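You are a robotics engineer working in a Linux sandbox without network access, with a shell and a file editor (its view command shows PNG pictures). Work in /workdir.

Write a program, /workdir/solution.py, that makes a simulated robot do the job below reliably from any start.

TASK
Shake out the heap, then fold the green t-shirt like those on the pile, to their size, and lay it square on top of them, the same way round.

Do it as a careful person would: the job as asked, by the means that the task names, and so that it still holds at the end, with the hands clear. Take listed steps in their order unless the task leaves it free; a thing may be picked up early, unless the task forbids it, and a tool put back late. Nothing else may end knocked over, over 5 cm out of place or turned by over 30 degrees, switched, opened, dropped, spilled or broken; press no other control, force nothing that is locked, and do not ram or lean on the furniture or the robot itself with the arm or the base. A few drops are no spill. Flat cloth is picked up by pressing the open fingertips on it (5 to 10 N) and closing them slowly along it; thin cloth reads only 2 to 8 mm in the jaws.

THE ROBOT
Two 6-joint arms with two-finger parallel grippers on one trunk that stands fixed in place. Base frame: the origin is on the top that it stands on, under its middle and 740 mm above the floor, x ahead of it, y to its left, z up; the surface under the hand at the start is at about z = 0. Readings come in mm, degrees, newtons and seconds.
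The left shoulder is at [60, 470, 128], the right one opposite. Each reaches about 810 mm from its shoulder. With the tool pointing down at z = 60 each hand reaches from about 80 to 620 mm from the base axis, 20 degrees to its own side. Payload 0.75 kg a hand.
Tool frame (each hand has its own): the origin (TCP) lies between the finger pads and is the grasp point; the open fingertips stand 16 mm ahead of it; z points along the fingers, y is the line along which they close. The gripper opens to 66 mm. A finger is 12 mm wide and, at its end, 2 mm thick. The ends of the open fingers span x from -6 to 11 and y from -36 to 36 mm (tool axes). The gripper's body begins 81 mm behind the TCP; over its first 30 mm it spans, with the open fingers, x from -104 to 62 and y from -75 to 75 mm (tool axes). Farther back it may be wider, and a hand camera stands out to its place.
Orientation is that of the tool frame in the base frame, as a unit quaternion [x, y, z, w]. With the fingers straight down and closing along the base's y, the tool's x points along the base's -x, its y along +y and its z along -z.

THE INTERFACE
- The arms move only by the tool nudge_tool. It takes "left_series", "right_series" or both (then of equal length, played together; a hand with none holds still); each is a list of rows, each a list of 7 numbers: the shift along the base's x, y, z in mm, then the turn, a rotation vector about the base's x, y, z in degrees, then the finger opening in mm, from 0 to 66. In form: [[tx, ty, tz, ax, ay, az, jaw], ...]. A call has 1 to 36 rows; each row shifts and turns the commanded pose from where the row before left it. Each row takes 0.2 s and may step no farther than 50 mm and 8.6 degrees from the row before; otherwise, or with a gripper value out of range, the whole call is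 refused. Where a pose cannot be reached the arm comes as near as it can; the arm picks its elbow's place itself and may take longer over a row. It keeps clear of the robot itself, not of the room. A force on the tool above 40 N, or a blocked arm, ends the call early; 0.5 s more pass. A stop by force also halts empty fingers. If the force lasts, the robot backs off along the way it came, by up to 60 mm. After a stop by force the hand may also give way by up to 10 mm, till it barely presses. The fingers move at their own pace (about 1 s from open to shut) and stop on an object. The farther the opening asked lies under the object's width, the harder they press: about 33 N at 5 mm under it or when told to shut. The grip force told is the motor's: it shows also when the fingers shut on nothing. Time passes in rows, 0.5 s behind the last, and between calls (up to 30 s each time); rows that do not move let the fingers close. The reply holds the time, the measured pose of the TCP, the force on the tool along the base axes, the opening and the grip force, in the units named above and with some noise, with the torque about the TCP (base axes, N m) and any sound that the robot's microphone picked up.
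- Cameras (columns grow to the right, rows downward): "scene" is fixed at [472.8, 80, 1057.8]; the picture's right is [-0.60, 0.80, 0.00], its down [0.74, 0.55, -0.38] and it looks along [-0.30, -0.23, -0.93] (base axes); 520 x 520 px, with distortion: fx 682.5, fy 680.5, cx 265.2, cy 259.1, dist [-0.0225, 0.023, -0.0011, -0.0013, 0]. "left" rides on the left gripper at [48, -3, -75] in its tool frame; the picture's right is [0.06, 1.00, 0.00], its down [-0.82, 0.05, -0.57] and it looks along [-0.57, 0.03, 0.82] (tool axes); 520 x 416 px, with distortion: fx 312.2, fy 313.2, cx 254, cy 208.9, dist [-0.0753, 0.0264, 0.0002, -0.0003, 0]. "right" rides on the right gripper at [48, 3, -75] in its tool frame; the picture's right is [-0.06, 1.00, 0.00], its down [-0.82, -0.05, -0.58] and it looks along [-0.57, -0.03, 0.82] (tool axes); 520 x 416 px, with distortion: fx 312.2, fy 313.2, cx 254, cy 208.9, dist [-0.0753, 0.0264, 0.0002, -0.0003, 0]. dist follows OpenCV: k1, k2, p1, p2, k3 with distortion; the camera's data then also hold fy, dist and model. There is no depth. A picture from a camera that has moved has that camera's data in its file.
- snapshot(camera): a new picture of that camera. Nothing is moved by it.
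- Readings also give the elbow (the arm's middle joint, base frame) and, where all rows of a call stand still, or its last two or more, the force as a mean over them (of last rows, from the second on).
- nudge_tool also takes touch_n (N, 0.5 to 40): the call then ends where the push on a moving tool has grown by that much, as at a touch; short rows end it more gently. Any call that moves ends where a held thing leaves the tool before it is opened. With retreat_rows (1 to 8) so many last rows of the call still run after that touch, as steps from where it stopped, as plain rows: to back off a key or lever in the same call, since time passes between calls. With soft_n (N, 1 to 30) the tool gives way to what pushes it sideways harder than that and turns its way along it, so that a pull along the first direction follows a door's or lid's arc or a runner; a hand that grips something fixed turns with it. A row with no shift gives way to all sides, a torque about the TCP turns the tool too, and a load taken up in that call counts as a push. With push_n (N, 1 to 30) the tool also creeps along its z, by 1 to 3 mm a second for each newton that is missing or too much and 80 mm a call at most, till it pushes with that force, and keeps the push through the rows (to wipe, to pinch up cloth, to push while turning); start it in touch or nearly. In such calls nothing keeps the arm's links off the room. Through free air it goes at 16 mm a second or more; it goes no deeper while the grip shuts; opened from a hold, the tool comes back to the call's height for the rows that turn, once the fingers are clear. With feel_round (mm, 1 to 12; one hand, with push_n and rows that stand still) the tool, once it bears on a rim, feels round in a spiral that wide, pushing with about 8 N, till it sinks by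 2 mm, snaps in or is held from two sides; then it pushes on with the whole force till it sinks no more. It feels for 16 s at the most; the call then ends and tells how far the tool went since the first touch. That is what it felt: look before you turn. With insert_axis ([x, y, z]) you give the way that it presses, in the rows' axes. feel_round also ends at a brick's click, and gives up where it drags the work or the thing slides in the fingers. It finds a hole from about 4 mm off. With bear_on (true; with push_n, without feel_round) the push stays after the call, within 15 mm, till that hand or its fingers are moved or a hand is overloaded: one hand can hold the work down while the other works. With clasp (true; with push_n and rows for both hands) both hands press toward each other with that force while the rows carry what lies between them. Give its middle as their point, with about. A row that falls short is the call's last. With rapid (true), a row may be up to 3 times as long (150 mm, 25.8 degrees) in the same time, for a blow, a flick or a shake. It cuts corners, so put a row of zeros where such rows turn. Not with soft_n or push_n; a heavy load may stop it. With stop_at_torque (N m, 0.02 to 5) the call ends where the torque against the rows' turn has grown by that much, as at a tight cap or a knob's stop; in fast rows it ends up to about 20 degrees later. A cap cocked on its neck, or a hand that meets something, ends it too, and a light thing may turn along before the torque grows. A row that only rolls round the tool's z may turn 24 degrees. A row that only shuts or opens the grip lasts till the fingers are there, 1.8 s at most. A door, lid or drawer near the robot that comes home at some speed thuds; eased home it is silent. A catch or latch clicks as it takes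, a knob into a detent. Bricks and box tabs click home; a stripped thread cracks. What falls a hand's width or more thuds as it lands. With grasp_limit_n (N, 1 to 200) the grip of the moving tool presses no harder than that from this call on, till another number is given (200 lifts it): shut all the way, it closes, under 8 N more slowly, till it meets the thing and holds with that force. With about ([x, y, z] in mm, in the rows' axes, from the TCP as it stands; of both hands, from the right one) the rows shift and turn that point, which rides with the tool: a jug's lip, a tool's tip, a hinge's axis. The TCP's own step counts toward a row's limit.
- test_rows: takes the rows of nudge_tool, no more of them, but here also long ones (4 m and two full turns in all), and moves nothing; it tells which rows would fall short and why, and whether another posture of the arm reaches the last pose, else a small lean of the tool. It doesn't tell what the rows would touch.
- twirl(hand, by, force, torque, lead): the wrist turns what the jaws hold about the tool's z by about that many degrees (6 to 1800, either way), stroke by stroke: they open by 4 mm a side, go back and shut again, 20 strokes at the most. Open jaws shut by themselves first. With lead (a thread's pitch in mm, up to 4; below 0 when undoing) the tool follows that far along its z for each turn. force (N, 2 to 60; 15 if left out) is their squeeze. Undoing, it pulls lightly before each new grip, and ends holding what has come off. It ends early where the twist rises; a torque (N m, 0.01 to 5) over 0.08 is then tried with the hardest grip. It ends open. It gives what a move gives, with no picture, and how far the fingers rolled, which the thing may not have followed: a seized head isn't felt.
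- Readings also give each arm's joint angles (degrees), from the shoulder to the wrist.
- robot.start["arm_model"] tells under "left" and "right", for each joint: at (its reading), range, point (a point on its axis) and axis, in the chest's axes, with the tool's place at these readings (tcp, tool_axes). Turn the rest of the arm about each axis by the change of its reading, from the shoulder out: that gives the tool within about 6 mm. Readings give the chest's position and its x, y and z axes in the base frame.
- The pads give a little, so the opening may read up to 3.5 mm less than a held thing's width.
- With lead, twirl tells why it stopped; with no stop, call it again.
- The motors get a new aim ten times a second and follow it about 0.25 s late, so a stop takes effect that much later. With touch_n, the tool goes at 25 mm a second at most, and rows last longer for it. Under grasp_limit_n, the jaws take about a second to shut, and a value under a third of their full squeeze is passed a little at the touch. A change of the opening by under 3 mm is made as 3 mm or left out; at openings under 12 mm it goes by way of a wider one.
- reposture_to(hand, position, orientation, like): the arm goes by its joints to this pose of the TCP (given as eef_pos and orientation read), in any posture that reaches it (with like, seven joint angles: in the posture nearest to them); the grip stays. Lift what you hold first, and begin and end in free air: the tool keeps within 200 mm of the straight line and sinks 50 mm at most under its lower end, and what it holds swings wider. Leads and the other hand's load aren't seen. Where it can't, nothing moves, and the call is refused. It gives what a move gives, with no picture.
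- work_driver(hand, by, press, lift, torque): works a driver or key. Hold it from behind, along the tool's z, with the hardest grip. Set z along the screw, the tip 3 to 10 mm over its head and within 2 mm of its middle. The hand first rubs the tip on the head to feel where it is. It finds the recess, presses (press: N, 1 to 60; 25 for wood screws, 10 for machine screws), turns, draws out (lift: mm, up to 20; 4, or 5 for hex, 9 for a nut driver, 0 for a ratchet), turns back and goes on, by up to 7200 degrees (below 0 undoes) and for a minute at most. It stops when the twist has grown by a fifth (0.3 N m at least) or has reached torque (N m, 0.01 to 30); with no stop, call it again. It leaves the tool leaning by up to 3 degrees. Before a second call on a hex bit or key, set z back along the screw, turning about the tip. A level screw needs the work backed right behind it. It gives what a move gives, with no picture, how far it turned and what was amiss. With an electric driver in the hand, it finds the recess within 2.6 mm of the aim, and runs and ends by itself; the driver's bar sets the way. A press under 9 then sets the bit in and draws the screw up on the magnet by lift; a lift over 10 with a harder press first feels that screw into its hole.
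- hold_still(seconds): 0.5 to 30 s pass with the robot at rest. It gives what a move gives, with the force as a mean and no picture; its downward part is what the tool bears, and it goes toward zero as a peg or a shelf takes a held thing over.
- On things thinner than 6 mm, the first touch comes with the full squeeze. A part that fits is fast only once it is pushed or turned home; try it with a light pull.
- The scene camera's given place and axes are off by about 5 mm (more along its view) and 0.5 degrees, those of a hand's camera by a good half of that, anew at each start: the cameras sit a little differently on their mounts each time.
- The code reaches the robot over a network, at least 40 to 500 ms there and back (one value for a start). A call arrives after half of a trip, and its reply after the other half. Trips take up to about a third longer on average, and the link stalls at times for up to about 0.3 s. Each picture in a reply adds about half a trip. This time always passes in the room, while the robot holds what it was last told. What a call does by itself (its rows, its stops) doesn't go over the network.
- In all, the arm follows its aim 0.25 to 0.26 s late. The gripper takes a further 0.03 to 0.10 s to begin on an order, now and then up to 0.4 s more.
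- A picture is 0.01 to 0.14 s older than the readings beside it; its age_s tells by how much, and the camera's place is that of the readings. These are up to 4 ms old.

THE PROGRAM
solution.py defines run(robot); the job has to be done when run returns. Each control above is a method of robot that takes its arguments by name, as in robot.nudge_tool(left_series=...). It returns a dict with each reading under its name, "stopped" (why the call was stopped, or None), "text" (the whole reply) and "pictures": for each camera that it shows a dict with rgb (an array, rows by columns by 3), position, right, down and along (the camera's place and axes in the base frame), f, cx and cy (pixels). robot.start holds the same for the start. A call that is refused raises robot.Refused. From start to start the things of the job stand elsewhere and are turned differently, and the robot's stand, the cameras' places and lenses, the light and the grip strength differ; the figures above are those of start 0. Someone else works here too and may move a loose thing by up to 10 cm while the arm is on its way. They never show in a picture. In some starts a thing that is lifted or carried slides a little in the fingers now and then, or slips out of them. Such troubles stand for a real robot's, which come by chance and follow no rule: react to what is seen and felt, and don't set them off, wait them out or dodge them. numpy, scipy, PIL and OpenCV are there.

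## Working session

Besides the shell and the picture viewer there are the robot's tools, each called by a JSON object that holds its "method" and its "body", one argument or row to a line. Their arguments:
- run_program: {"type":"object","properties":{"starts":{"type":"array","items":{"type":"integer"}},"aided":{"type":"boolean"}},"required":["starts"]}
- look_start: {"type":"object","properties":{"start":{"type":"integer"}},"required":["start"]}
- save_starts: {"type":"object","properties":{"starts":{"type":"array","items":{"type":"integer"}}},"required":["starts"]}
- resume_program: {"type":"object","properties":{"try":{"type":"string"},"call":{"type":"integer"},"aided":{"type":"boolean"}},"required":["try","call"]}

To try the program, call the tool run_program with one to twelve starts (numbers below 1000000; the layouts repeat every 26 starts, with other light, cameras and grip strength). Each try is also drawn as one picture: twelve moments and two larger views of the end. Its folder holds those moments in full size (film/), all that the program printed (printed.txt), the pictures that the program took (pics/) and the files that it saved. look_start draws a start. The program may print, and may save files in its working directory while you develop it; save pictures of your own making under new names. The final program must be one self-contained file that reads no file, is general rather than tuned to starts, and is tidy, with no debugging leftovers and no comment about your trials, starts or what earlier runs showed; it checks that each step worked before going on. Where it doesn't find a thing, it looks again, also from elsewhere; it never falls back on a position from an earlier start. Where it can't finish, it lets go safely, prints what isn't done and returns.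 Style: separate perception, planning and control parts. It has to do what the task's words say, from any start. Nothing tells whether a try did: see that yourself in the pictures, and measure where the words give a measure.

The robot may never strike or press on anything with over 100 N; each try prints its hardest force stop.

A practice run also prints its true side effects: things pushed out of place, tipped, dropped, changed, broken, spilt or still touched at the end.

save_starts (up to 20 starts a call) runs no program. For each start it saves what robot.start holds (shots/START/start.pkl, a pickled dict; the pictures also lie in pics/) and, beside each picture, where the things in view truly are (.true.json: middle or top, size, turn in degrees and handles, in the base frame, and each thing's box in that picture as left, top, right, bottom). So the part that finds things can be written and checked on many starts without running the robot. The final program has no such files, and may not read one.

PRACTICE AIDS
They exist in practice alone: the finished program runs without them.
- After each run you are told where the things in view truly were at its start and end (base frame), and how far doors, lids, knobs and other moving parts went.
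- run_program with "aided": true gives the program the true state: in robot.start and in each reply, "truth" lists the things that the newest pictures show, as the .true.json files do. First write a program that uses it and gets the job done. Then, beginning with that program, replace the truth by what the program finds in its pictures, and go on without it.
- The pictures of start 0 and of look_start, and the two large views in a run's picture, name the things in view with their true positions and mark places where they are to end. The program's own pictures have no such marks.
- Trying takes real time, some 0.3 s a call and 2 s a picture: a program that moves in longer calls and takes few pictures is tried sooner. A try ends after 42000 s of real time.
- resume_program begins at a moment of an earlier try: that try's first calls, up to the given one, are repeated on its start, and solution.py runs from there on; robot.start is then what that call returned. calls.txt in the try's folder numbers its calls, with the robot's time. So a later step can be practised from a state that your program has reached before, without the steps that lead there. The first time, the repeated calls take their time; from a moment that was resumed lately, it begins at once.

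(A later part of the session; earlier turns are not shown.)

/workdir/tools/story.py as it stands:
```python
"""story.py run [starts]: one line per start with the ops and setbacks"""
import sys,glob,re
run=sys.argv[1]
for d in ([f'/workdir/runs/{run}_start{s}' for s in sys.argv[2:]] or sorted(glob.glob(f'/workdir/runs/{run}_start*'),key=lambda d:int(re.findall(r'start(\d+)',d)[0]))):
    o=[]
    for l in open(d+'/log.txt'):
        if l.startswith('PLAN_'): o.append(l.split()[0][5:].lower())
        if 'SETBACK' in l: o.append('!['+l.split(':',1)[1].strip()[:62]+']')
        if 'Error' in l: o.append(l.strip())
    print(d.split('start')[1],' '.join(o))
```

{"method": "run_program", "body": {
  "starts": [2,5,23,15,9,12,17,20,11,7,22,4],
  "aided": true
}}

```text
start 2: the program ran to its end; ended at 201 s after 89 calls; force stops 0; side effects: none; picture: runs/019_start2/film.png
truly, at the start (base frame, mm): green t-shirt middle [137.0, -160.0, 32.0], its own corners (two of the hem, then the upper outer ends) [[216.0, -147.0, 1.0], [145.0, -163.0, 1.0], [79.0, -67.0, 1.0], [200.0, -231.0, 1.0]], the middle of its top edge [52.0, -146.0, 5.0], 21% lying open; folded green t-shirt middle [293.0, 265.0, 39.0], turned 84.0 degrees; folded green t-shirt middle [283.0, 266.0, 18.0], turned 82.0 degrees; pile board middle [287.0, 261.0, 4.0], turned 83.0 degrees
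truly, at the end (base frame, mm): green t-shirt middle [362.0, 270.0, 57.0], its own corners (two of the hem, then the upper outer ends) [[284.0, 166.0, 39.0], [320.0, 344.0, 51.0], [397.0, 366.0, 10.0], [466.0, 159.0, 9.0]], the middle of its top edge [342.0, 294.0, 88.0], 31% lying open; folded green t-shirt middle [293.0, 265.0, 39.0], turned 84.0 degrees; folded green t-shirt middle [283.0, 266.0, 18.0], turned 82.0 degrees; pile board middle [287.0, 261.0, 4.0], turned 83.0 degrees

start 5: the program ran to its end; ended at 187 s after 91 calls; force stops 0; side effects: none; picture: runs/019_start5/film.png
truly, at the start (base frame, mm): green t-shirt middle [268.0, -141.0, 32.0], its own corners (two of the hem, then the upper outer ends) [[340.0, -175.0, 1.0], [272.0, -148.0, 1.0], [271.0, -31.0, 1.0], [279.0, -235.0, 1.0]], the middle of its top edge [205.0, -82.0, 5.0], 20% lying open; folded green t-shirt middle [319.0, 275.0, 39.0], turned 80.0 degrees; folded green t-shirt middle [309.0, 278.0, 18.0], turned 77.0 degrees; pile board middle [313.0, 271.0, 4.0], turned 78.0 degrees
truly, at the end (base frame, mm): green t-shirt middle [350.0, 239.0, 49.0], its own corners (two of the hem, then the upper outer ends) [[264.0, 178.0, 10.0], [421.0, 155.0, 10.0], [379.0, 353.0, 51.0], [349.0, 148.0, 14.0]], the middle of its top edge [220.0, 292.0, 51.0], 40% lying open; folded green t-shirt middle [309.0, 278.0, 18.0], turned 77.0 degrees; pile board middle [313.0, 271.0, 4.0], turned 78.0 degrees

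start 23: the program ran to its end; ended at 226 s after 97 calls; force stops 0; side effects: none; picture: runs/019_start23/film.png
truly, at the start (base frame, mm): green t-shirt middle [210.0, -136.0, 32.0], its own corners (two of the hem, then the upper outer ends) [[289.0, -142.0, 1.0], [216.0, -141.0, 1.0], [174.0, -32.0, 1.0], [254.0, -220.0, 1.0]], the middle of its top edge [129.0, -103.0, 5.0], 21% lying open; folded green t-shirt middle [278.0, 294.0, 39.0], turned 81.0 degrees; folded green t-shirt middle [268.0, 296.0, 18.0], turned 78.0 degrees; pile board middle [272.0, 291.0, 4.0], turned 80.0 degrees
truly, at the end (base frame, mm): green t-shirt middle [298.0, 268.0, 57.0], its own corners (two of the hem, then the upper outer ends) [[250.0, 205.0, 43.0], [260.0, 375.0, 51.0], [343.0, 307.0, 55.0], [304.0, 237.0, 66.0]], the middle of its top edge [212.0, 278.0, 53.0], 32% lying open; folded green t-shirt middle [278.0, 294.0, 39.0], turned 81.0 degrees; folded green t-shirt middle [268.0, 296.0, 18.0], turned 78.0 degrees; pile board middle [272.0, 291.0, 4.0], turned 80.0 degrees

start 15: the program ran to its end; ended at 196 s after 91 calls; force stops 0; side effects: none; picture: runs/019_start15/film.png
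truly, at the start (base frame, mm): green t-shirt middle [270.0, 158.0, 32.0], its own corners (two of the hem, then the upper outer ends) [[203.0, 116.0, 1.0], [263.0, 158.0, 1.0], [362.0, 96.0, 1.0], [185.0, 198.0, 1.0]], the middle of its top edge [354.0, 180.0, 5.0], 21% lying open; folded green t-shirt middle [167.0, -267.0, 39.0], turned -94.0 degrees; folded green t-shirt middle [177.0, -269.0, 18.0], turned -97.0 degrees; pile board middle [173.0, -263.0, 4.0], turned -95.0 degrees; advent wreath leaflet middle [448.0, -786.0, 93.0], turned -84.0 degrees
truly, at the end (base frame, mm): green t-shirt middle [120.0, -213.0, 38.0], its own corners (two of the hem, then the upper outer ends) [[196.0, -176.0, 31.0], [220.0, -370.0, 44.0], [-25.0, -242.0, 15.0], [158.0, -140.0, 31.0]], the middle of its top edge [79.0, -144.0, 47.0], 42% lying open; folded green t-shirt middle [167.0, -267.0, 39.0], turned -94.0 degrees; folded green t-shirt middle [177.0, -269.0, 18.0], turned -97.0 degrees; pile board middle [173.0, -263.0, 4.0], turned -95.0 degrees; advent wreath leaflet middle [448.0, -786.0, 93.0], turned -84.0 degrees

start 9: the program ran to its end; ended at 171 s after 72 calls; force stops 0; side effects: none; picture: runs/019_start9/film.png
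truly, at the start (base frame, mm): green t-shirt middle [86.0, -184.0, 32.0], its own corners (two of the hem, then the upper outer ends) [[165.0, -178.0, 1.0], [92.0, -187.0, 1.0], [34.0, -86.0, 1.0], [142.0, -260.0, 1.0]], the middle of its top edge [1.0, -163.0, 5.0], 20% lying open; folded green t-shirt middle [329.0, 292.0, 39.0], turned 85.0 degrees; folded green t-shirt middle [318.0, 290.0, 18.0], turned 82.0 degrees; pile board middle [323.0, 288.0, 4.0], turned 83.0 degrees
truly, at the end (base frame, mm): green t-shirt middle [340.0, 306.0, 62.0], its own corners (two of the hem, then the upper outer ends) [[258.0, 191.0, 10.0], [285.0, 366.0, 53.0], [271.0, 310.0, 59.0], [288.0, 284.0, 62.0]], the middle of its top edge [238.0, 358.0, 51.0], 32% lying open; folded green t-shirt middle [329.0, 292.0, 39.0], turned 85.0 degrees; folded green t-shirt middle [319.0, 290.0, 18.0], turned 82.0 degrees; pile board middle [323.0, 288.0, 4.0], turned 83.0 degrees

start 12: the program ran to its end; ended at 168 s after 79 calls; force stops 0; side effects: none; picture: runs/019_start12/film.png
truly, at the start (base frame, mm): green t-shirt middle [187.0, -74.0, 32.0], its own corners (two of the hem, then the upper outer ends) [[266.0, -73.0, 1.0], [193.0, -78.0, 1.0], [142.0, 27.0, 1.0], [238.0, -153.0, 1.0]], the middle of its top edge [104.0, -48.0, 5.0], 21% lying open; folded green t-shirt middle [347.0, 259.0, 39.0], turned 83.0 degrees; folded green t-shirt middle [337.0, 263.0, 18.0], turned 80.0 degrees; pile board middle [341.0, 255.0, 4.0], turned 82.0 degrees
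truly, at the end (base frame, mm): green t-shirt middle [241.0, 233.0, 64.0], its own corners (two of the hem, then the upper outer ends) [[236.0, 177.0, 25.0], [247.0, 333.0, 49.0], [262.0, 237.0, 59.0], [245.0, 220.0, 50.0]], the middle of its top edge [205.0, 285.0, 1.0], 20% lying open; folded green t-shirt middle [347.0, 259.0, 39.0], turned 83.0 degrees; folded green t-shirt middle [337.0, 263.0, 18.0], turned 80.0 degrees; pile board middle [341.0, 255.0, 4.0], turned 82.0 degrees
Not done: a pose was out of reach

start 17: the program ran to its end; ended at 189 s after 88 calls; force stops 0; side effects: none; picture: runs/019_start17/film.png
truly, at the start (base frame, mm): green t-shirt middle [220.0, -133.0, 32.0], its own corners (two of the hem, then the upper outer ends) [[295.0, -107.0, 1.0], [228.0, -134.0, 1.0], [146.0, -51.0, 1.0], [294.0, -192.0, 1.0]], the middle of its top edge [134.0, -134.0, 5.0], 20% lying open; folded green t-shirt middle [302.0, 280.0, 39.0], turned 87.0 degrees; folded green t-shirt middle [292.0, 281.0, 18.0], turned 85.0 degrees; pile board middle [296.0, 275.0, 4.0], turned 86.0 degrees
truly, at the end (base frame, mm): green t-shirt middle [299.0, 226.0, 57.0], its own corners (two of the hem, then the upper outer ends) [[270.0, 120.0, 9.0], [228.0, 175.0, 31.0], [232.0, 301.0, 55.0], [300.0, 227.0, 67.0]], the middle of its top edge [248.0, 299.0, 83.0], 29% lying open; folded green t-shirt middle [301.0, 279.0, 39.0], turned 87.0 degrees; folded green t-shirt middle [292.0, 281.0, 18.0], turned 85.0 degrees; pile board middle [296.0, 275.0, 4.0], turned 86.0 degrees

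start 20: the program ran to its end; ended at 224 s after 113 calls; force stops 0; side effects: none; picture: runs/019_start20/film.png
truly, at the start (base frame, mm): green t-shirt middle [199.0, -159.0, 32.0], its own corners (two of the hem, then the upper outer ends) [[278.0, -156.0, 1.0], [206.0, -163.0, 1.0], [152.0, -60.0, 1.0], [252.0, -237.0, 1.0]], the middle of its top edge [116.0, -135.0, 5.0], 21% lying open; folded green t-shirt middle [341.0, 348.0, 39.0], turned 108.0 degrees; folded green t-shirt middle [332.0, 335.0, 18.0], turned 105.0 degrees; pile board middle [337.0, 342.0, 4.0], turned 107.0 degrees
truly, at the end (base frame, mm): green t-shirt middle [344.0, 348.0, 68.0], its own corners (two of the hem, then the upper outer ends) [[321.0, 324.0, 51.0], [260.0, 327.0, 51.0], [288.0, 317.0, 57.0], [386.0, 249.0, 54.0]], the middle of its top edge [295.0, 346.0, 90.0], 23% lying open; folded green t-shirt middle [337.0, 338.0, 39.0], turned 104.0 degrees; folded green t-shirt middle [326.0, 339.0, 18.0], turned 104.0 degrees; pile board middle [332.0, 348.0, 4.0], turned 107.0 degrees

start 11: the program ran to its end; ended at 244 s after 114 calls; force stops 0; side effects: none; picture: runs/019_start11/film.png
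truly, at the start (base frame, mm): green t-shirt middle [201.0, -49.0, 32.0], its own corners (two of the hem, then the upper outer ends) [[278.0, -31.0, 1.0], [208.0, -51.0, 1.0], [136.0, 40.0, 1.0], [268.0, -116.0, 1.0]], the middle of its top edge [114.0, -40.0, 5.0], 20% lying open; folded green t-shirt middle [329.0, 367.0, 39.0], turned 75.0 degrees; folded green t-shirt middle [320.0, 366.0, 18.0], turned 73.0 degrees; pile board middle [323.0, 364.0, 4.0], turned 74.0 degrees
truly, at the end (base frame, mm): green t-shirt middle [295.0, 357.0, 65.0], its own corners (two of the hem, then the upper outer ends) [[203.0, 266.0, 58.0], [202.0, 392.0, 56.0], [279.0, 327.0, 63.0], [239.0, 261.0, 53.0]], the middle of its top edge [300.0, 367.0, 72.0], 25% lying open; folded green t-shirt middle [327.0, 348.0, 39.0], turned 85.0 degrees; folded green t-shirt middle [316.0, 368.0, 18.0], turned 80.0 degrees; pile board middle [322.0, 365.0, 4.0], turned 82.0 degrees

start 7: the program ran to its end; ended at 193 s after 91 calls; force stops 0; side effects: none; picture: runs/019_start7/film.png
truly, at the start (base frame, mm): green t-shirt middle [193.0, 193.0, 32.0], its own corners (two of the hem, then the upper outer ends) [[126.0, 152.0, 1.0], [186.0, 193.0, 1.0], [284.0, 130.0, 1.0], [109.0, 235.0, 1.0]], the middle of its top edge [278.0, 213.0, 5.0], 20% lying open; folded green t-shirt middle [202.0, -261.0, 39.0], turned -96.0 degrees; folded green t-shirt middle [212.0, -261.0, 18.0], turned -98.0 degrees; pile board middle [208.0, -257.0, 4.0], turned -97.0 degrees; advent wreath leaflet middle [470.0, -788.0, 93.0], turned -83.0 degrees
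truly, at the end (base frame, mm): green t-shirt middle [192.0, -250.0, 70.0], its own corners (two of the hem, then the upper outer ends) [[289.0, -231.0, 57.0], [186.0, -177.0, 51.0], [215.0, -213.0, 83.0], [239.0, -228.0, 59.0]], the middle of its top edge [306.0, -300.0, 56.0], 26% lying open; folded green t-shirt middle [203.0, -261.0, 39.0], turned -96.0 degrees; folded green t-shirt middle [212.0, -261.0, 18.0], turned -98.0 degrees; pile board middle [208.0, -257.0, 4.0], turned -97.0 degrees; advent wreath leaflet middle [470.0, -788.0, 93.0], turned -83.0 degrees

start 22: the program ran to its end; ended at 209 s after 98 calls; force stops 0; side effects: none; picture: runs/019_start22/film.png
truly, at the start (base frame, mm): green t-shirt middle [232.0, -160.0, 32.0], its own corners (two of the hem, then the upper outer ends) [[311.0, -158.0, 1.0], [238.0, -164.0, 1.0], [185.0, -60.0, 1.0], [284.0, -239.0, 1.0]], the middle of its top edge [148.0, -135.0, 5.0], 20% lying open; folded green t-shirt middle [408.0, 308.0, 39.0], turned 87.0 degrees; folded green t-shirt middle [398.0, 305.0, 18.0], turned 84.0 degrees; pile board middle [402.0, 304.0, 4.0], turned 85.0 degrees
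truly, at the end (base frame, mm): green t-shirt middle [259.0, -62.0, 13.0], its own corners (two of the hem, then the upper outer ends) [[225.0, -99.0, 43.0], [288.0, -78.0, 45.0], [208.0, -107.0, 12.0], [160.0, -70.0, 1.0]], the middle of its top edge [273.0, -183.0, 2.0], 31% lying open; folded green t-shirt middle [403.0, 272.0, 39.0], turned 77.0 degrees; folded green t-shirt middle [393.0, 276.0, 18.0], turned 74.0 degrees; pile board middle [396.0, 268.0, 4.0], turned 76.0 degrees
Not done: the shirt lies out of reach

start 4: the program ran to its end; ended at 98 s after 43 calls; force stops 0; side effects: none; picture: runs/019_start4/film.png
truly, at the start (base frame, mm): green t-shirt middle [176.0, -69.0, 32.0], its own corners (two of the hem, then the upper outer ends) [[249.0, -99.0, 1.0], [181.0, -75.0, 1.0], [175.0, 42.0, 1.0], [192.0, -162.0, 1.0]], the middle of its top edge [111.0, -11.0, 5.0], 20% lying open; folded green t-shirt middle [312.0, 275.0, 39.0], turned 109.0 degrees; folded green t-shirt middle [303.0, 267.0, 18.0], turned 106.0 degrees; pile board middle [308.0, 269.0, 4.0], turned 107.0 degrees
truly, at the end (base frame, mm): green t-shirt middle [251.0, -135.0, 8.0], its own corners (two of the hem, then the upper outer ends) [[135.0, 62.0, 2.0], [309.0, 90.0, 5.0], [228.0, -204.0, 13.0], [152.0, -235.0, 1.0]], the middle of its top edge [327.0, -285.0, 12.0], 69% lying open; folded green t-shirt middle [312.0, 275.0, 39.0], turned 109.0 degrees; folded green t-shirt middle [303.0, 267.0, 18.0], turned 106.0 degrees; pile board middle [308.0, 269.0, 4.0], turned 107.0 degrees
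Not done: the shirt lies out of reach
```

```bash
cd /workdir; cat src/a_base.py src/c_ways.py src/d_move.py
```

```text
"""Shakes out a t-shirt, folds it like those on the pile and lays it on top of them.

Lengths are in mm and angles in degrees, in the robot's base frame.
"""
import copy
import itertools
import re
from contextlib import suppress
from dataclasses import dataclass, replace

import cv2
import numpy as np
from scipy.ndimage import map_coordinates
from scipy.optimize import least_squares, minimize
from scipy.spatial.transform import Rotation
from scipy.stats import theilslopes

HANDS = ("left", "right")
SIDE = {"left": 1, "right": -1}

# The flat shirt, as (distance from the hem, distance from the centre line).
HEM_CORNER = (0, 157)
ARMPIT = (260, 160)
SLEEVE_TIP = (317, 235)
COLLAR_TIP = (430, 55)
HALF_PATTERN = [HEM_CORNER, ARMPIT, (257, 188), SLEEVE_TIP, (388, 125), (410, 80), COLLAR_TIP, (419, 25)]
PATTERN = np.array(HALF_PATTERN + [(a, -b) for a, b in HALF_PATTERN[::-1]], float)
STAR = (345, 0)
PILE_TOP = 50.0


class Setback(Exception):
    """A step did not work; the job goes on from a new look."""


class GiveUp(Exception):
    """The job cannot be finished."""


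# ----------------------------------------------------------------------------- geometry

def norm(v):
    return np.linalg.norm(v, axis=-1)


def unit(v):
    return np.asarray(v, float) / max(norm(v), 1e-9)


def direction(angle):
    return np.stack([np.cos(np.radians(angle)), np.sin(np.radians(angle))], -1)


def heading(v):
    return np.degrees(np.arctan2(v[1], v[0]))


def wrap(angle):
    return (angle + 180) % 360 - 180


def at(xy, z):
    """Points on the table's plan, given a height."""
    xy = np.asarray(xy, float)[..., :2]
    return np.concatenate([xy, np.broadcast_to(z, xy.shape[:-1])[..., None]], -1)


class Frame:
    """Plane coordinates: along an axis, and to the left of it."""

    def __init__(self, origin, angle):
        self.origin, self.angle = np.asarray(origin, float), float(angle)
        self.along, self.across = self.axes = direction(np.array([angle, angle + 90]))

    def world(self, local):
        return self.origin + np.asarray(local, float) @ self.axes

    def local(self, world):
        return (np.asarray(world, float) - self.origin) @ self.axes.T



class Box(Frame):
    """The smallest rectangle round some points; its axis is the one nearest to the given angle."""

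    def __init__(self, points, angle):
        found = cv2.minAreaRect(np.asarray(points, np.float32))[2]
        super().__init__((0, 0), angle + (found - angle + 45) % 90 - 45)
        local = self.local(points)
        self.origin, self.size = self.world((local.min(0) + local.max(0)) / 2), np.ptp(local, axis=0)

    def corners(self, margin=0):
        return self.world(np.array([(1, 1), (-1, 1), (-1, -1), (1, -1)]) * (self.size / 2 + margin))



# ----------------------------------------------------------------------------- planning: the cloth
# The shirt stays face up. A fold is made by lifting both ends of its line, so that the flap hangs
# down, and by laying the line down again on a slant, so that the flap trails under the rest.
# Each plan is a list of alternatives; an alternative gives a hold for each hand that takes part.

SHAKE_DEPTH = 100
LINE_JAW, LINE_INSET, LINE_LENGTH, LINE_LEAN, LINE_SWEEP, LINE_SHAKES = 34, 20, 398, 0.4, 18, 1
TUCK_STRETCH = 3
STACK_LEAN, STACK_JAW, STACK_INSET, STACK_STRETCH, STACK_SWEEP = 0.5, 36, 18, 3, 15
BOARD_RIM, BOARD_GYRATION = 18, 92

# Ways of the fingertips, as (distance ahead of where they end, height).
SPREAD_WAY = [(-110, 375), (-195, 325), (-195, 275), (-140, 215), (-70, 175), (10, 158), (88, 155), (78, 125),
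              (50, 82), (22, 44), (0, 14)]
SIDE_WAY = [(-250, 360), (-285, 325), (-260, 265), (-210, 200), (-160, 140), (-110, 88), (-65, 50), (-30, 26), (0, 12)]
TUCK_WAY = [(0, 0), (-12, 35), (-35, 80), (-70, 122), (-120, 158), (-168, 170), (-160, 142), (-120, 108), (-80, 70),
            (-45, 40), (-20, 22), (0, 12)]
PEEL_WAY = [(0, 0), (-12, 45), (-45, 105), (-100, 165), (-165, 220), (-200, 270)]
STACK_WAY = [(-228, 262), (-225, 220), (-188, 183), (-142, 142), (-96, 98), (-55, 60), (-23, 35), (0, 20)]


@dataclass
class Hang:
    """How the shirt hangs between the hands, and how they lay it down."""

    span: float
    height: float
    shakes: int
    way: list
    lean: float = 0.0
    sweep: float = 0.0


def spread_hang():
    return Hang(450, 395, 2, SPREAD_WAY)


def side_hang():
    return Hang(LINE_LENGTH - 2 * LINE_INSET, 395, LINE_SHAKES, SIDE_WAY, LINE_LEAN, LINE_SWEEP)


def either_way(first, second):
    return [dict(zip(HANDS, pair)) for pair in ((first, second), (second, first))]


def trailing(count, last, lean):
    """A lean that grows over the last points of a track."""
    return np.r_[np.zeros(count - last), np.linspace(0, 1, last)][:, None] * lean


def tip_grip(shirt, tip, depth=20):
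    """A pinch just inside a corner, with its ridge pointing into the cloth."""
    inward = shirt.inward(tip)
    return Hold(at([tip + depth * inward], 0), heading(inward), inward)


def line_grips(ends, along):
    """Pinches just inside the hem end and the shoulder end of a fold line."""
    return [Hold(at([end + LINE_INSET * way * along], 0), heading(along), way * along, LINE_JAW, stiffness=2)
            for end, way in zip(ends, (1, -1))]


def plan_hang(grips, goal, hang):
    """Lifts the shirt by a left and a right grip, spreads it, and lays it down along the goal's axis."""
    pinches = np.array([grip.track[0, :2] for grip in grips])
    middle, span = pinches.mean(0), norm(pinches[0] - pinches[1])
    leftward = goal.across * np.sign(goal.across[1])
    swing = wrap(heading(leftward) - heading(pinches[0] - pinches[1]))
    top = np.array([285, goal.origin[1]])
    shares = np.array([0, 0, 0.08, 0.22, 0.38, 0.54, 0.7, 0.86, 1, 1])
    heights = np.r_[np.linspace(0, hang.height, len(shares) - 1), hang.height]
    spans = np.r_[span + (0.88 * hang.span - span) * shares[:-1] ** (1.5 if span < 0.88 * hang.span else 0.3), hang.span]
    progress = np.r_[shares, np.ones(len(hang.way))]

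    def hold(grip, side, shift):
        outward = side * direction(heading(leftward) - swing * (1 - progress))
        lift = at(middle + (top - middle) * shares[:, None] + outward[:len(shares)] * spans[:, None] / 2, heights)
        lay = [at(goal.world((x, 0)) + (shift, 0) + outward[-1] * (hang.span - 12 * (z > 250)) / 2, z) for x, z in hang.way]
        turn = swing + wrap(heading(-outward[0]) - heading(grip.inward))
        lean = -0.35 * progress[:, None] * outward + trailing(len(progress), 5, -hang.lean * goal.along)
        sways = [(len(lift) - 1, (0, 0, -SHAKE_DEPTH))] if hang.shakes else []
        return replace(grip, track=np.vstack([lift, lay]), turn=turn * progress, lean=lean, sways=sways,
                       price=abs(shift) / 3, sweep=at(hang.sweep * goal.along, 3))

    return [{hand: hold(grip, SIDE[hand], shift) for hand, grip in zip(HANDS, grips)} for shift in (0, 25, -25)]


def plan_tuck(grips, outward):
    """Raises a fold line until its flap hangs free, and lays it back where it was, with the flap under it."""
    distance, height = np.transpose(TUCK_WAY)
    holds = []
    for grip in grips:
        stretch = TUCK_STRETCH * np.minimum(np.arange(len(height)) / 3, 1)[:, None] * grip.inward
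        track = at(grip.track[0, :2] + distance[:, None] * outward - stretch, height)
        holds.append(replace(grip, track=track, lean=trailing(len(track), 5, -LINE_LEAN * outward),
                             sweep=at(LINE_SWEEP * outward, 3)))
    return either_way(*holds)


def slid(pile, distance, turn):
    """The pile's box after it has gone this far to its left, along an arc that turns it."""
    moved = copy.copy(pile)
    Frame.__init__(moved, pile.origin + distance * direction(pile.angle + 90 + turn / 2), pile.angle + turn)
    return moved


def plan_push(hand, pile, distance, turn):
    """Slides the pile by the edge of its board, with the open fingertips on the table."""
    way = np.sign(distance)
    contact = np.array([np.clip(np.radians(turn) / distance * BOARD_GYRATION ** 2, -60, 60),
                        -way * (pile.size[1] / 2 + BOARD_RIM + 6)])
    shares = np.array([0, 0, 0.33, 0.67, 1])
    boards = [slid(pile, share * distance, share * turn) for share in shares]
    track = at([board.world(contact) for board in boards], 0)
    track[0, :2] -= 30 * way * pile.across
    return [{hand: Hold(track, pile.angle + 90, None, OPEN, turn * shares, 0.33 * way * pile.across, stiffness=40,
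                        sweep=at(-25 * way * boards[-1].across, 15))}]


def plan_stacking(shirt, strip, pile):
    """Lifts the strip by its cross fold and lays it on the pile, collar first, with the hem end under it."""
    line = strip.size[0] / 2 - pile.size[0] - 6
    edges = np.array([side * (shirt.edge(strip, line, side) - STACK_INSET) for side in (1, -1)])
    start = Frame(strip.world((line, edges.mean())), strip.angle + 180)
    end = Frame(pile.world((6 - pile.size[0] / 2, 0)), pile.angle + 180)
    turn = wrap(end.angle - start.angle)
    rise = np.array([at(start.world((x, 0)), z + 3) for x, z in PEEL_WAY])
    lay = np.array([at(end.world((x, 0)), z + PILE_TOP) for x, z in STACK_WAY])
    swing = np.linspace(at(rise[-1], lay[0, 2]), lay[0], 6)[:-1]
    progress = np.r_[np.zeros(len(rise)), np.linspace(0, 1, 6)[:-1], np.ones(len(lay))]
    half_span = np.ptp(edges) / 2 + STACK_STRETCH * np.minimum(np.arange(len(progress)), 1)[:, None]
    holds = []
    for side in (1, -1):
        outward = side * direction(start.angle + 90 + turn * progress)
        holds.append(Hold(np.vstack([rise, swing, lay]) + at(half_span * outward, 0), start.angle + 90, -outward[0],
                          STACK_JAW, turn * progress, trailing(len(progress), 5, -STACK_LEAN * end.along), stiffness=1.5,
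                          sweep=at(STACK_SWEEP * end.along, 3)))
    return either_way(*holds)

# ----------------------------------------------------------------------------- control

OPEN, EMPTY, PRESS, RELEASE = 66.0, 1.0, 7.0, 12.0


class Hands:
    """Moves the hands and keeps track of what they were last told."""

    def __init__(self, robot, planner):
        self.robot, self.planner, self.reading = robot, planner, robot.start
        self.aim = {hand: self.pose(hand) for hand in HANDS}
        self.jaw = {hand: OPEN for hand in HANDS}

    def pose(self, hand):
        axes = Rotation.from_quat([self.reading[hand + "_orientation"]]).as_matrix()
        return poses_of(self.reading[hand + "_eef_pos"] + TIP * axes[:, :, 2], axes)[0]

    def holds(self, hand):
        return self.jaw[hand] == 0 and self.reading[hand + "_grip_width"] > EMPTY

    def camera(self, name):
        return Camera(self.robot.snapshot(camera=name)["pictures"][name], name in HANDS)

    def play(self, poses, **options):
        """Sends one row for each pose; returns the poses that are left if one of them was out of reach."""
        for first in range(0, max(map(len, poses.values())), 36):
            series = {}
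            for hand in poses:
                part = np.vstack([self.aim[hand], poses[hand][first:first + 36]])
                axes = axes_of(part)
                turns = Rotation.from_matrix(axes[1:] @ np.swapaxes(axes[:-1], 1, 2)).as_rotvec(degrees=True)
                shifts = np.diff(part[:, :3] - TIP * axes[:, :, 2], axis=0)
                series[hand + "_series"] = np.c_[shifts, turns, np.full(len(shifts), self.jaw[hand])].tolist()
                self.aim[hand] = part[-1]
            self.reading = self.robot.nudge_tool(**series, **options)
            short = re.search(r"out of reach\D*(\d+)", self.reading["text"])
            if self.reading["stopped"] or short:
                self.aim.update({hand: self.pose(hand) for hand in poses})
            if self.reading["stopped"]:
                raise Setback(self.reading["stopped"])
            if short:
                return {hand: way[first + int(short[1]):] for hand, way in poses.items()}
        return {}

    def move(self, waypoints, step=44.0, **options):
        """Goes through the waypoints together, by this many mm a row at most."""
        for _ in range(8):
            ways = {hand: np.vstack([self.aim[hand], way]) for hand, way in waypoints.items()}
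            lengths = []
            for way in ways.values():
                way[:, 3] = np.unwrap(way[:, 3], period=360)
                axes = Rotation.from_matrix(axes_of(way))
                turns = np.degrees((axes[1:] * axes[:-1].inv()).magnitude())
                lengths += [norm(np.diff(way[:, :3], axis=0)) / step, turns / 7.5]
            clock = np.r_[0, np.cumsum(np.max(lengths, axis=0) + 1e-6)]
            ticks = np.linspace(0, clock[-1], int(clock[-1]) + 2)[1:]
            waypoints = self.play({hand: np.transpose([np.interp(ticks, clock, column) for column in way.T])
                                   for hand, way in ways.items()}, **options)
            if not any(map(len, waypoints.values())):
                return
        raise Setback("a pose was out of reach")

    def settle(self, goals):
        """Makes up for what the soft joints leave the fingertips short of their goals."""
        errors = {hand: goal[:2] - self.pose(hand)[:2] for hand, goal in goals.items()}
        if max(map(norm, errors.values())) > 3:
            self.move({hand: shifted(self.aim[hand], np.clip(error, -12, 12)) for hand, error in errors.items()})

    def travel(self, goals):
        """Takes the empty hands to these poses, one after the other if need be."""
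        goals = {h: goal for h, goal in goals.items() if norm(goal[:3] - self.aim[h][:3]) > 1
                 or norm(wrap(goal[3:] - self.aim[h][3:])) > 1}
        self.jaw.update({hand: OPEN for hand in goals})
        while goals:
            choices = [goals] + [{hand: goal} for hand, goal in goals.items() if len(goals) > 1]
            route = next(filter(None, (self.planner.route(self.aim, choice) for choice in choices)), None)
            if route is None:
                raise Setback("there is no free way for the hands")
            self.move(route)
            goals = {hand: goal for hand, goal in goals.items() if hand not in route}

    def rest(self, **others):
        """Takes the hands out of the scene camera's view, but for those that are given another pose."""
        self.travel({hand: others.get(hand, self.planner.rest(hand)) for hand in HANDS})

    def work_jaws(self, jaws, rows=1, **options):
        self.jaw.update(jaws)
        self.play({hand: np.tile(self.aim[hand], (rows, 1)) for hand in jaws}, **options)

    def press(self, jaws):
        """Lets the open fingertips sink until they bear on the cloth."""
        for _ in range(4):
            before = {hand: self.pose(hand)[2] for hand in jaws}
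            self.work_jaws(jaws, rows=2, push_n=PRESS)
            if all(self.reading[h + "_ft_force"][2] > PRESS or before[h] - self.pose(h)[2] < 1 for h in jaws):
                return

    def touch(self, poses, jaws):
        """Sets the open fingertips down at these poses and presses them on."""
        goals = {hand: shifted(pose, (0, 0, 3) - 7 * axes_of(pose)[0, :, 2]) for hand, pose in poses.items()}
        self.jaw.update(jaws)
        self.move({hand: [shifted(goal, (0, 0, 25)), goal] for hand, goal in goals.items()}, step=14)
        self.settle(goals)
        self.press(jaws)

    def ease(self, hands):
        """Takes note of how far pressing has moved the fingertips."""
        for hand in hands:
            pointing = axes_of(self.aim[hand])[0, :, 2]
            self.aim[hand] = shifted(self.aim[hand], pointing * ((self.pose(hand) - self.aim[hand])[:3] @ pointing))

    def pinch(self, poses, holds):
        """Shuts the fingertips on the cloth; again farther in after a miss, or farther out if they caught too much."""
        depths = dict.fromkeys(poses, 0)
        for attempt in range(4):
            self.touch({hand: shifted(poses[hand], depth * holds[hand].inward) for hand, depth in depths.items()},
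                       {hand: holds[hand].jaw for hand in depths})
            self.work_jaws(dict.fromkeys(depths, 0), push_n=PRESS)
            self.ease(depths)
            overfull = [hand for hand in depths if self.reading[hand + "_grip_width"] > holds[hand].thickest]
            depths = {hand: depth + (-7 if hand in overfull else 6) for hand, depth in depths.items()
                      if hand in overfull or not self.holds(hand)}
            if not depths:
                return
            if overfull:
                self.work_jaws({hand: holds[hand].jaw for hand in overfull})
        raise Setback("the fingers did not get the cloth")

    def carry(self, waypoints, step=30.0):
        self.move(waypoints, step)
        if not all(map(self.holds, waypoints)):
            raise Setback("the cloth slipped out of the fingers")

    def shake(self, times):
        stroke = np.array([-1, -1, 0, 0] * times)[:, None] * (0, 0, SHAKE_DEPTH, 0, 0, 0)
        self.play({hand: self.aim[hand] + stroke for hand in HANDS}, rapid=True)

    def let_go(self, retreats):
        self.work_jaws({hand: self.reading[hand + "_grip_width"] + RELEASE for hand in retreats})
        self.move(retreats, step=20)

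    def get_clear(self):
        """Sets down whatever is still held, opens the fingers and raises them off the cloth."""
        for hand in filter(self.holds, HANDS):
            low = np.tile(self.aim[hand], (12, 1))
            low[:, 2] = np.linspace(low[0, 2], min(low[0, 2], 40), len(low))
            slack = self.planner.slack(hand, low)[0]
            with suppress(Setback):
                self.move({hand: low[np.logical_and.accumulate(slack >= min(slack[0], 0))]})
        for hand in HANDS:
            if self.jaw[hand] == 0:
                with suppress(Setback):
                    self.work_jaws({hand: 30})
            if self.aim[hand][2] < APPROACH:
                homeward = unit(self.planner.arms[hand].shoulder[:2] - self.aim[hand][:2])
                raised = [shifted(self.aim[hand], at(back * homeward, APPROACH - self.aim[hand][2])) for back in (0, 20, 50)]
                with suppress(Setback):
                    self.move({hand: max(raised, key=lambda pose: min(self.planner.slack(hand, pose)[0][0], 20))})
```

```bash
cd /workdir; cat src/e_task.py
```

```text
# ----------------------------------------------------------------------------- looking

def ring(centre, radius, height):
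    return at(centre + radius * direction(np.arange(0, 360, 22.5)), height)


class Eyes:
    """Finds the pile and the shirt, moving a hand's camera where the scene camera does not suffice."""

    LOOKOUTS = [(300, 270), (300, -270), (130, 250), (130, -250), (300, 0)]

    def __init__(self, hands, planner):
        self.hands, self.planner = hands, planner
        self.offsets = {hand: [] for hand in HANDS}

    def from_above(self, points, candidates=HANDS):
        """A picture of these points from a hand above them, and where its fingertips are."""
        views = {hand: self.planner.viewpoint(hand, points) for hand in candidates}
        hand = min(views, key=lambda h: views[h][0])
        if views[hand][0] >= FORBIDDEN:
            raise Setback("no hand can look there")
        self.hands.rest(**{hand: views[hand][1]})
        return self.hands.camera(hand), self.hands.pose(hand)[:3]

    def find_pile(self):
        def pictures():
            self.hands.rest()
            yield from map(self.hands.camera, ("scene",) + HANDS)
            for place in self.LOOKOUTS:
                yield self.from_above(ring(np.array(place), 130, PILE_TOP))[0]

        for camera in pictures():
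            view = TopView(camera, PILE_TOP)
            for cloth in (Cloth(view, green) for green in regions(view.green, 8000)):
                if area(cloth.print) > 1800:
                    pile = self.measure_pile(ring(cloth.centre, 120, PILE_TOP))
                    if pile is not None:
                        return pile
        raise GiveUp("the pile was not found")

    def measure_pile(self, rim):
        """The top of the pile as seen from straight above this place, with its box; None if it is not there."""
        for attempt in range(4):
            view = TopView(self.from_above(rim)[0], PILE_TOP - 12)
            found = [Cloth(view, green) for green in regions(view.green, 12000)]
            found = [cloth for cloth in found if area(cloth.print) > 1800]
            if not found:
                return None
            top = min(found, key=lambda cloth: norm(cloth.centre - rim.mean(0)[:2]))
            if top.star is None:
                rim = ring(top.centre, 130, PILE_TOP)
                continue
            box = Box(top.outline, heading(top.star - MAP_POINTS[top.print].mean(0)))
            if len(top.hidden) < 60 * attempt ** 2 and area(top.mask) > 0.75 * box.size.prod():
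                return top, box
            corners = box.corners()
            rim = at(np.linspace(corners, np.roll(corners, 1, 0), 4, endpoint=False).reshape(-1, 2), PILE_TOP)
        return None

    def table_view(self, camera, height):
        """A top view with the pile blanked out."""
        view, corners = TopView(camera, height), self.planner.pile.corners(PILE_MARGIN)
        eye, level = camera.position[:2], camera.position[2]
        shadow = np.vstack([corners, eye + (corners - eye) * (level - height) / (level - PILE_TOP)])
        blank = region_of(cv2.convexHull(shadow.astype(np.float32))[:, 0])
        view.green &= ~blank
        view.seen &= ~blank
        return view

    def find_shirt(self, height):
        self.hands.rest()
        view, lookouts = self.table_view(self.hands.camera("scene"), height), self.LOOKOUTS[::-1]
        for extra_looks in range(len(lookouts) + 1):
            found = regions(view.green, 9000)
            if found:
                shirt = Cloth(view, found[0])
                pile = self.planner.pile
                hidden = shirt.hidden[(abs(pile.local(shirt.hidden)) > pile.size / 2 + 22).any(1)]
                if len(hidden) < 40 or extra_looks >= 3:
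                    return shirt
                place = hidden[np.argmin(norm(hidden - hidden.mean(0)))]
            else:
                place = np.array(lookouts[extra_looks % len(lookouts)])
            camera, tip = self.from_above(ring(place, 110, height))
            register(camera, tip, view, place)
            view.fill_from(self.table_view(camera, height))
        raise GiveUp("the shirt was not found")

    def usual_offset(self, hand):
        """Where the scene camera has things, less where this hand has found them so far."""
        return np.median(self.offsets[hand][-3:], axis=0) if self.offsets[hand] else np.zeros(2)

    def offset(self, hand, view, focus, expected):
        """Where the view has the cloth under this hand, less where the hand finds it."""
        offset, agreement = local_offset(self.hands.camera(hand), view, focus, expected)
        if agreement < AGREEMENT:
            raise Setback("the cloth is not where it was seen")
        return offset

    def locate_pile(self, top, box):
        """Moves the pile's box to where the nearer hand finds its print from close above."""
        hand = HANDS[int(box.origin[1] < 0)]
        star, place = box.local(top.star), top.star
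        for _ in range(3):
            self.hands.rest(**{hand: self.planner.hover(hand, at(place, PILE_TOP + 50))})
            view = TopView(self.hands.camera(hand), PILE_TOP)
            found = find_star(view, view.seen & (norm(MAP_POINTS - place) < 90))
            if found is not None and norm(found - place) < 20:
                box.origin = found - star @ box.axes
                return box
            place = top.centre if found is None else found
        raise Setback("the pile is not where it was seen")


# ----------------------------------------------------------------------------- the job

AGREEMENT = 0.4
PUSH_JAW, GLIDE = 50, 1


def stages(ways, which):
    return {hand: way[which] for hand, way in ways.items()}


class Job:
    def __init__(self, robot):
        self.planner = Planner(robot.start)
        self.hands = Hands(robot, self.planner)
        self.eyes = Eyes(self.hands, self.planner)

    @property
    def pile_side(self):
        return int(np.sign(self.planner.pile.origin[1]))

    def workplace(self, collar_ahead):
        """Where the line between the sleeves is to lie: ahead of the trunk, with its end clear of the pile."""
        corners = self.planner.pile.corners()
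        rim = np.linspace(corners, np.roll(corners, 1, 0), 30).reshape(-1, 2)
        x = 275 if collar_ahead else 220
        room = np.min(self.pile_side * rim[:, 1] + np.maximum(abs(rim[:, 0] - x) - 70, 0))
        return Frame((x, self.pile_side * np.clip(room - 262, -120, -60)), 0 if collar_ahead else 180)

    def cheapest(self, alternatives):
        lowest, best = FORBIDDEN, None
        for holds in alternatives:
            if sum(hold.price for hold in holds.values()) < lowest:
                cost, ways = self.planner.carry(holds)
                if cost < lowest:
                    lowest, best = cost, (ways, holds)
        if best is None:
            raise Setback("the shirt lies out of reach")
        return best

    def reach(self, shirt, alternatives, anchored=False):
        """Brings the hands over the shirt for the cheapest of some holds; returns their poses from there on, and those.

        The ways follow the cloth as the hands find it; anchored ones keep their planned ends.
        """
        ways, holds = self.cheapest(alternatives)
        offsets = {hand: self.eyes.usual_offset(hand) for hand in ways}
        self.hands.rest(**{hand: way[0] for hand, way in ways.items()})
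        self.hands.move({hand: shifted(way[1], -offsets[hand]) for hand, way in ways.items()})
        found = {hand: self.eyes.offset(hand, shirt.view, way[2, :2], offsets[hand])
                 for hand, way in ways.items() if not holds[hand].blind}
        for hand, offset in found.items():
            self.eyes.offsets[hand].append(offset)
        for hand, way in ways.items():
            share = np.clip(np.linspace(1.5, -1.5, len(way)), 0, 1)[:, None] if anchored else 1
            way[:, :2] -= share * found.get(hand, offsets[hand])
        return {hand: way[2:] for hand, way in ways.items()}, holds

    def take(self, shirt, alternatives, anchored=False):
        ways, holds = self.reach(shirt, alternatives, anchored)
        self.hands.pinch(stages(ways, 0), holds)
        return stages(ways, slice(1, None))

    def put(self, ways, settle=True):
        self.hands.carry(stages(ways, slice(-2)))
        if settle:
            self.hands.settle(stages(ways, -3))
        self.hands.let_go({hand: way[-2:] + self.hands.aim[hand] - way[-3] for hand, way in ways.items()})

    def hang(self, shirt, grips, goal, hang):
        ways = self.take(shirt, plan_hang(grips, goal, hang), anchored=True)
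        top = -len(hang.way) - 2
        self.hands.carry(stages(ways, slice(top)), step=44)
        if hang.shakes:
            self.hands.shake(hang.shakes)
        self.put(stages(ways, slice(top, None)), settle=False)

    def spread(self):
        """Shakes the shirt out and lays it face up, with its collar and its hem free."""
        collar_ahead = self.planner.pile.along[0] > 0
        shirt = self.eyes.find_shirt(4)
        for _ in range(3):
            goal = self.workplace(collar_ahead)
            try:
                tips = sorted(shirt.diagonal(), key=lambda tip: -tip[1])
                self.hang(shirt, [tip_grip(shirt, tip) for tip in tips], goal, spread_hang())
            except Setback:
                self.hands.get_clear()
            shirt = self.eyes.find_shirt(4)
            if shirt.star is not None:
                return shirt, Frame(shirt.star, goal.angle)
        raise GiveUp("the shirt could not be spread")

    def fold_first_side(self, shirt, frame):
        side, half = self.pile_side * np.sign(frame.across[1]), self.planner.pile.size[1] / 2 + 4
        corners = [shirt.extreme(unit(s * frame.across - 1.3 * frame.along)) for s in (side, -side)]
        hem = np.mean(corners, 0) + half * unit(corners[0] - corners[1])
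        ends = [shirt.end(frame, frame.local(hem)[1], -1), shirt.end(frame, side * half, 1)]
        angle = 90 * (self.pile_side + side)
        goal = Frame((288, -100 * self.pile_side) + half * direction(angle), angle)
        self.hang(shirt, line_grips(ends, frame.along)[::-self.pile_side], goal, side_hang())
        return goal.angle - 90 * side, side

    def fold_second_side(self, angle, side):
        shirt = self.eyes.find_shirt(6)
        edge = shirt.straight_edge(angle, side)
        width = self.planner.pile.size[1] + 8
        if shirt.star is not None:
            width = np.clip(2 * abs(edge.local(shirt.star)[1]), width - 8, width + 8)
        ends = [shirt.end(edge, -side * width, way) for way in (-1, 1)]
        self.put(self.take(shirt, plan_tuck(line_grips(ends, edge.along), -side * edge.across)))
        return edge.angle

    def push_pile(self, distance, turn):
        pile, hand = self.planner.pile, HANDS[self.pile_side < 0]
        self.planner.pile = None
        try:
            way = self.cheapest(plan_push(hand, pile, distance, turn))[0][hand]
        finally:
            self.planner.pile = pile
        self.hands.rest(**{hand: way[0]})
        self.hands.move({hand: way[1]})
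        self.hands.touch({hand: way[2]}, {hand: PUSH_JAW})
        self.hands.move({hand: way[2:-2] + self.hands.aim[hand] - way[2]}, step=7, push_n=GLIDE)
        self.hands.ease([hand])
        self.hands.move({hand: np.vstack([way[-2:], shifted(way[-1], (0, 0, 50))])})
        self.planner.pile = slid(pile, distance, turn)

    def push_needed(self, shirt, strip):
        """How the pile has to slide and turn for the hand from the other side to reach over it."""
        home = self.planner.pile
        way = -self.pile_side * np.sign(home.across[1])
        most = np.clip(way * wrap(home.angle - 180 * (home.along[0] < 0)) + 14, 0, 28)
        try:
            for distance in range(0, 151, 15):
                turn = -way * min(0.3 * distance, most)
                self.planner.pile = slid(home, way * (distance - (18 if distance else 5)), turn)
                with suppress(Setback):
                    self.cheapest(self.stacking(shirt, strip, self.planner.pile))
                    return way * distance, turn
        finally:
            self.planner.pile = home
        raise Setback("the pile is out of reach")

    def stack(self, angle):
        shirt = self.eyes.find_shirt(10)
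        strip = Box(shirt.outline, angle)
        home = self.planner.pile
        distance, turn = self.push_needed(shirt, strip)
        if distance:
            self.push_pile(distance, turn)
            self.planner.pile = self.eyes.locate_pile(*self.eyes.measure_pile(ring(self.planner.pile.origin, 120, PILE_TOP)))
        pile = self.planner.pile
        self.put(self.take(shirt, self.stacking(shirt, strip, pile), anchored=True))
        self.eyes.from_above(ring(pile.origin, 120, PILE_TOP + 30))
        if distance:
            self.push_pile(pile.local(home.origin)[1], wrap(home.angle - pile.angle))

    def do(self):
        self.hands.get_clear()
        self.planner.pile = self.eyes.locate_pile(*self.eyes.find_pile())
        self.stack(self.fold_second_side(*self.fold_first_side(*self.spread())))


def run(robot):
    job = Job(robot)
    try:
        job.do()
    except (GiveUp, Setback, robot.Refused) as reason:
        print("Not done:", reason)
    with suppress(Setback, robot.Refused):
        job.hands.get_clear()
        job.hands.rest()
```

```bash
cd /workdir/tools; export OMP_NUM_THREADS=1; cat all.py fin.py; python story.py 019 | head -150
```

```text
"""all.py N mm run first starts...: the looks (scene pictures) of each start from the first on, packed"""
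import sys,glob
from geo import *
n=int(sys.argv[1]); mm=float(sys.argv[2]); run=sys.argv[3]; sl=slice(*[int(x) if x else None for x in sys.argv[4].split(':')]); ims=[]
for st in sys.argv[5:]:
    prev=None
    for f in sorted(glob.glob(f'/workdir/runs/{run}_start{st}/pics/*scene.png'))[sl]:
        im=topdown(loadpic(f),z=4,xr=(20,560),yr=(-200,350) if int(st)%26 in(1,7,8,15,19,21) else (-360,190),mm=mm,grid=False)
        g=im[...,1].astype(int)>im[...,2]*1.2
        if prev is not None and (g^prev).mean()<.004: continue
        prev=g; cv2.putText(im,'%s %s'%(st,f.split('/')[-1][:3]),(3,14),0,0.5,(0,0,255),1); ims.append(im)
cv2.imwrite('/workdir/view/a.png',sheet(ims,n))
"""fin.py N mm run starts: the last hand picture of the pile, rectified, pile's axis up, with its true outline"""
import sys,glob,re
from geo import *
n=int(sys.argv[1]); mm=float(sys.argv[2]); run=sys.argv[3]; ims=[]
for st in sys.argv[4:]:
    d=f'/workdir/runs/{run}_start{st}'; t=open(d+'/log.txt').read(); x,y,a=map(float,re.search(r'PILE #\d+ \(\[(-?\d+), (-?\d+)\], (-?[\d.]+)',t).groups())
    f=sorted(glob.glob(d+'/pics/*_[lr]*.png'))[-1]; p=loadpic(f); u=np.array([np.cos(np.radians(a)),np.sin(np.radians(a))]); v=np.array([-u[1],u[0]])
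    A,B=np.meshgrid(np.arange(180,-160,-mm),np.arange(150,-150,-mm),indexing='ij'); P=np.array([x,y])+A[...,None]*u+B[...,None]*v
    uv=project(p,np.dstack([P,A*0+55])).astype(np.float32); im=cv2.remap(p['rgb'][:,:,::-1].copy(),uv[...,0],uv[...,1],cv2.INTER_CUBIC)
    cv2.rectangle(im,(int(55.5/mm),int(65.5/mm)),(int(244.5/mm),int(294.5/mm)),(0,0,255),1); cv2.putText(im,st,(3,14),0,0.5,(0,0,255),1); ims.append(im)
cv2.imwrite('/workdir/view/b.png',sheet(ims,n))
2 hang hang tuck roll transfer transfer
4 hang hang turn_in ![the shirt lies out of reach]
5 hang hang tuck roll transfer transfer
7 hang hang turn_in cross_fold transfer transfer
9 hang hang tuck stacking stacking
11 hang hang turn_in cross_fold transfer transfer transfer transfer transfer transfer push transfer push
12 hang hang tuck stacking stacking ![a pose was out of reach]
15 hang hang tuck roll transfer transfer
17 hang hang turn_in cross_fold transfer transfer
20 hang hang turn_in cross_fold transfer transfer transfer transfer transfer transfer transfer push transfer push
22 hang hang turn_in cross_fold transfer transfer transfer transfer transfer push transfer ![the shirt lies out of reach]
23 hang hang tuck roll transfer transfer
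```

View /workdir/runs/019_start23/film.png

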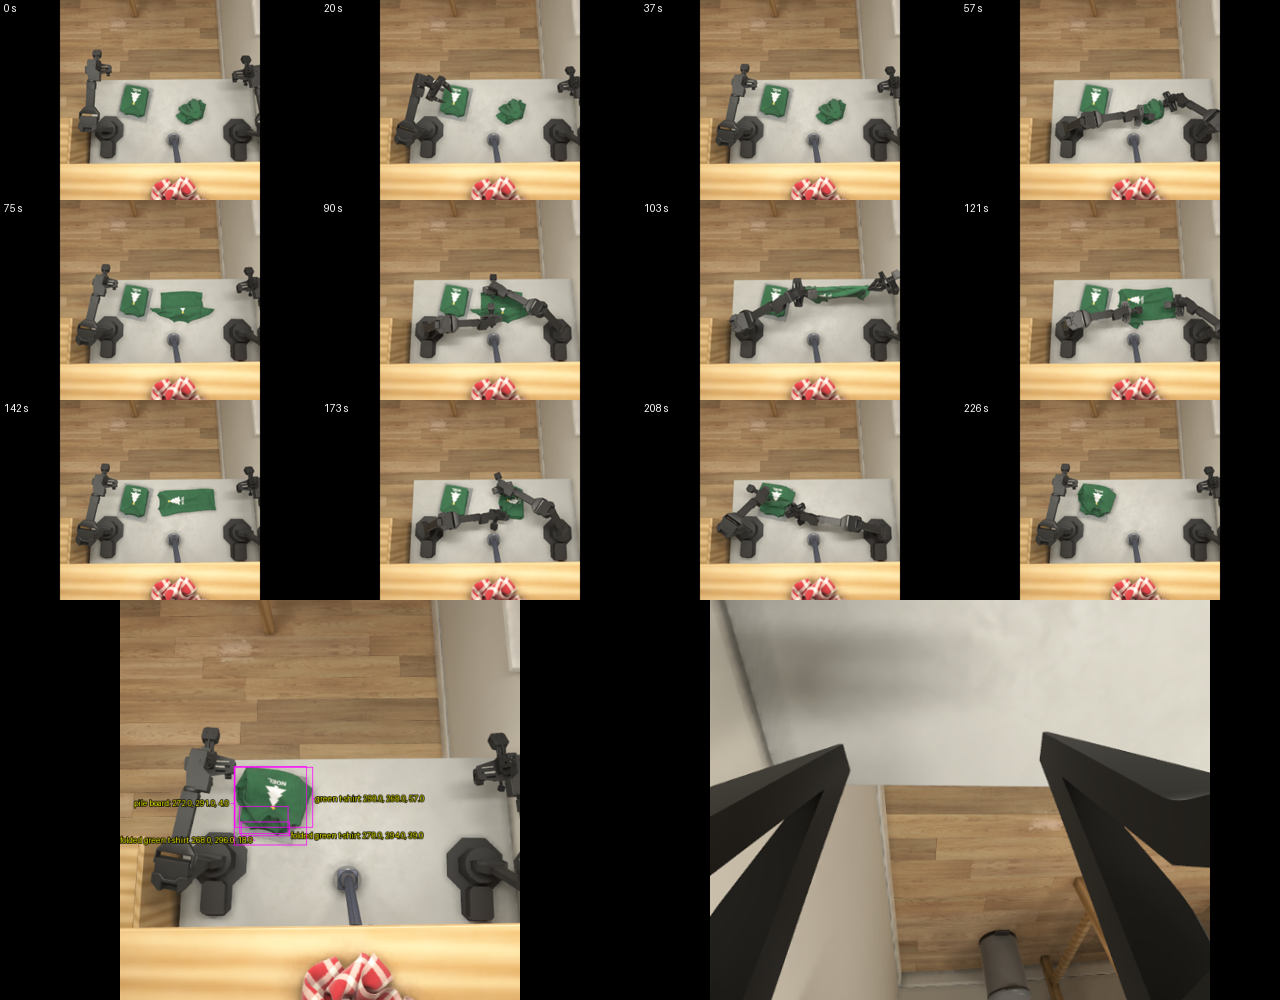

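```bash
cd /workdir/tools; export OMP_NUM_THREADS=1; python all.py 5 1.9 019 3: 2 5 23 15; python fin.py 6 1.2 019 2 5 23 15 9 12 17 20 11 7
```

```text
(no output)
```

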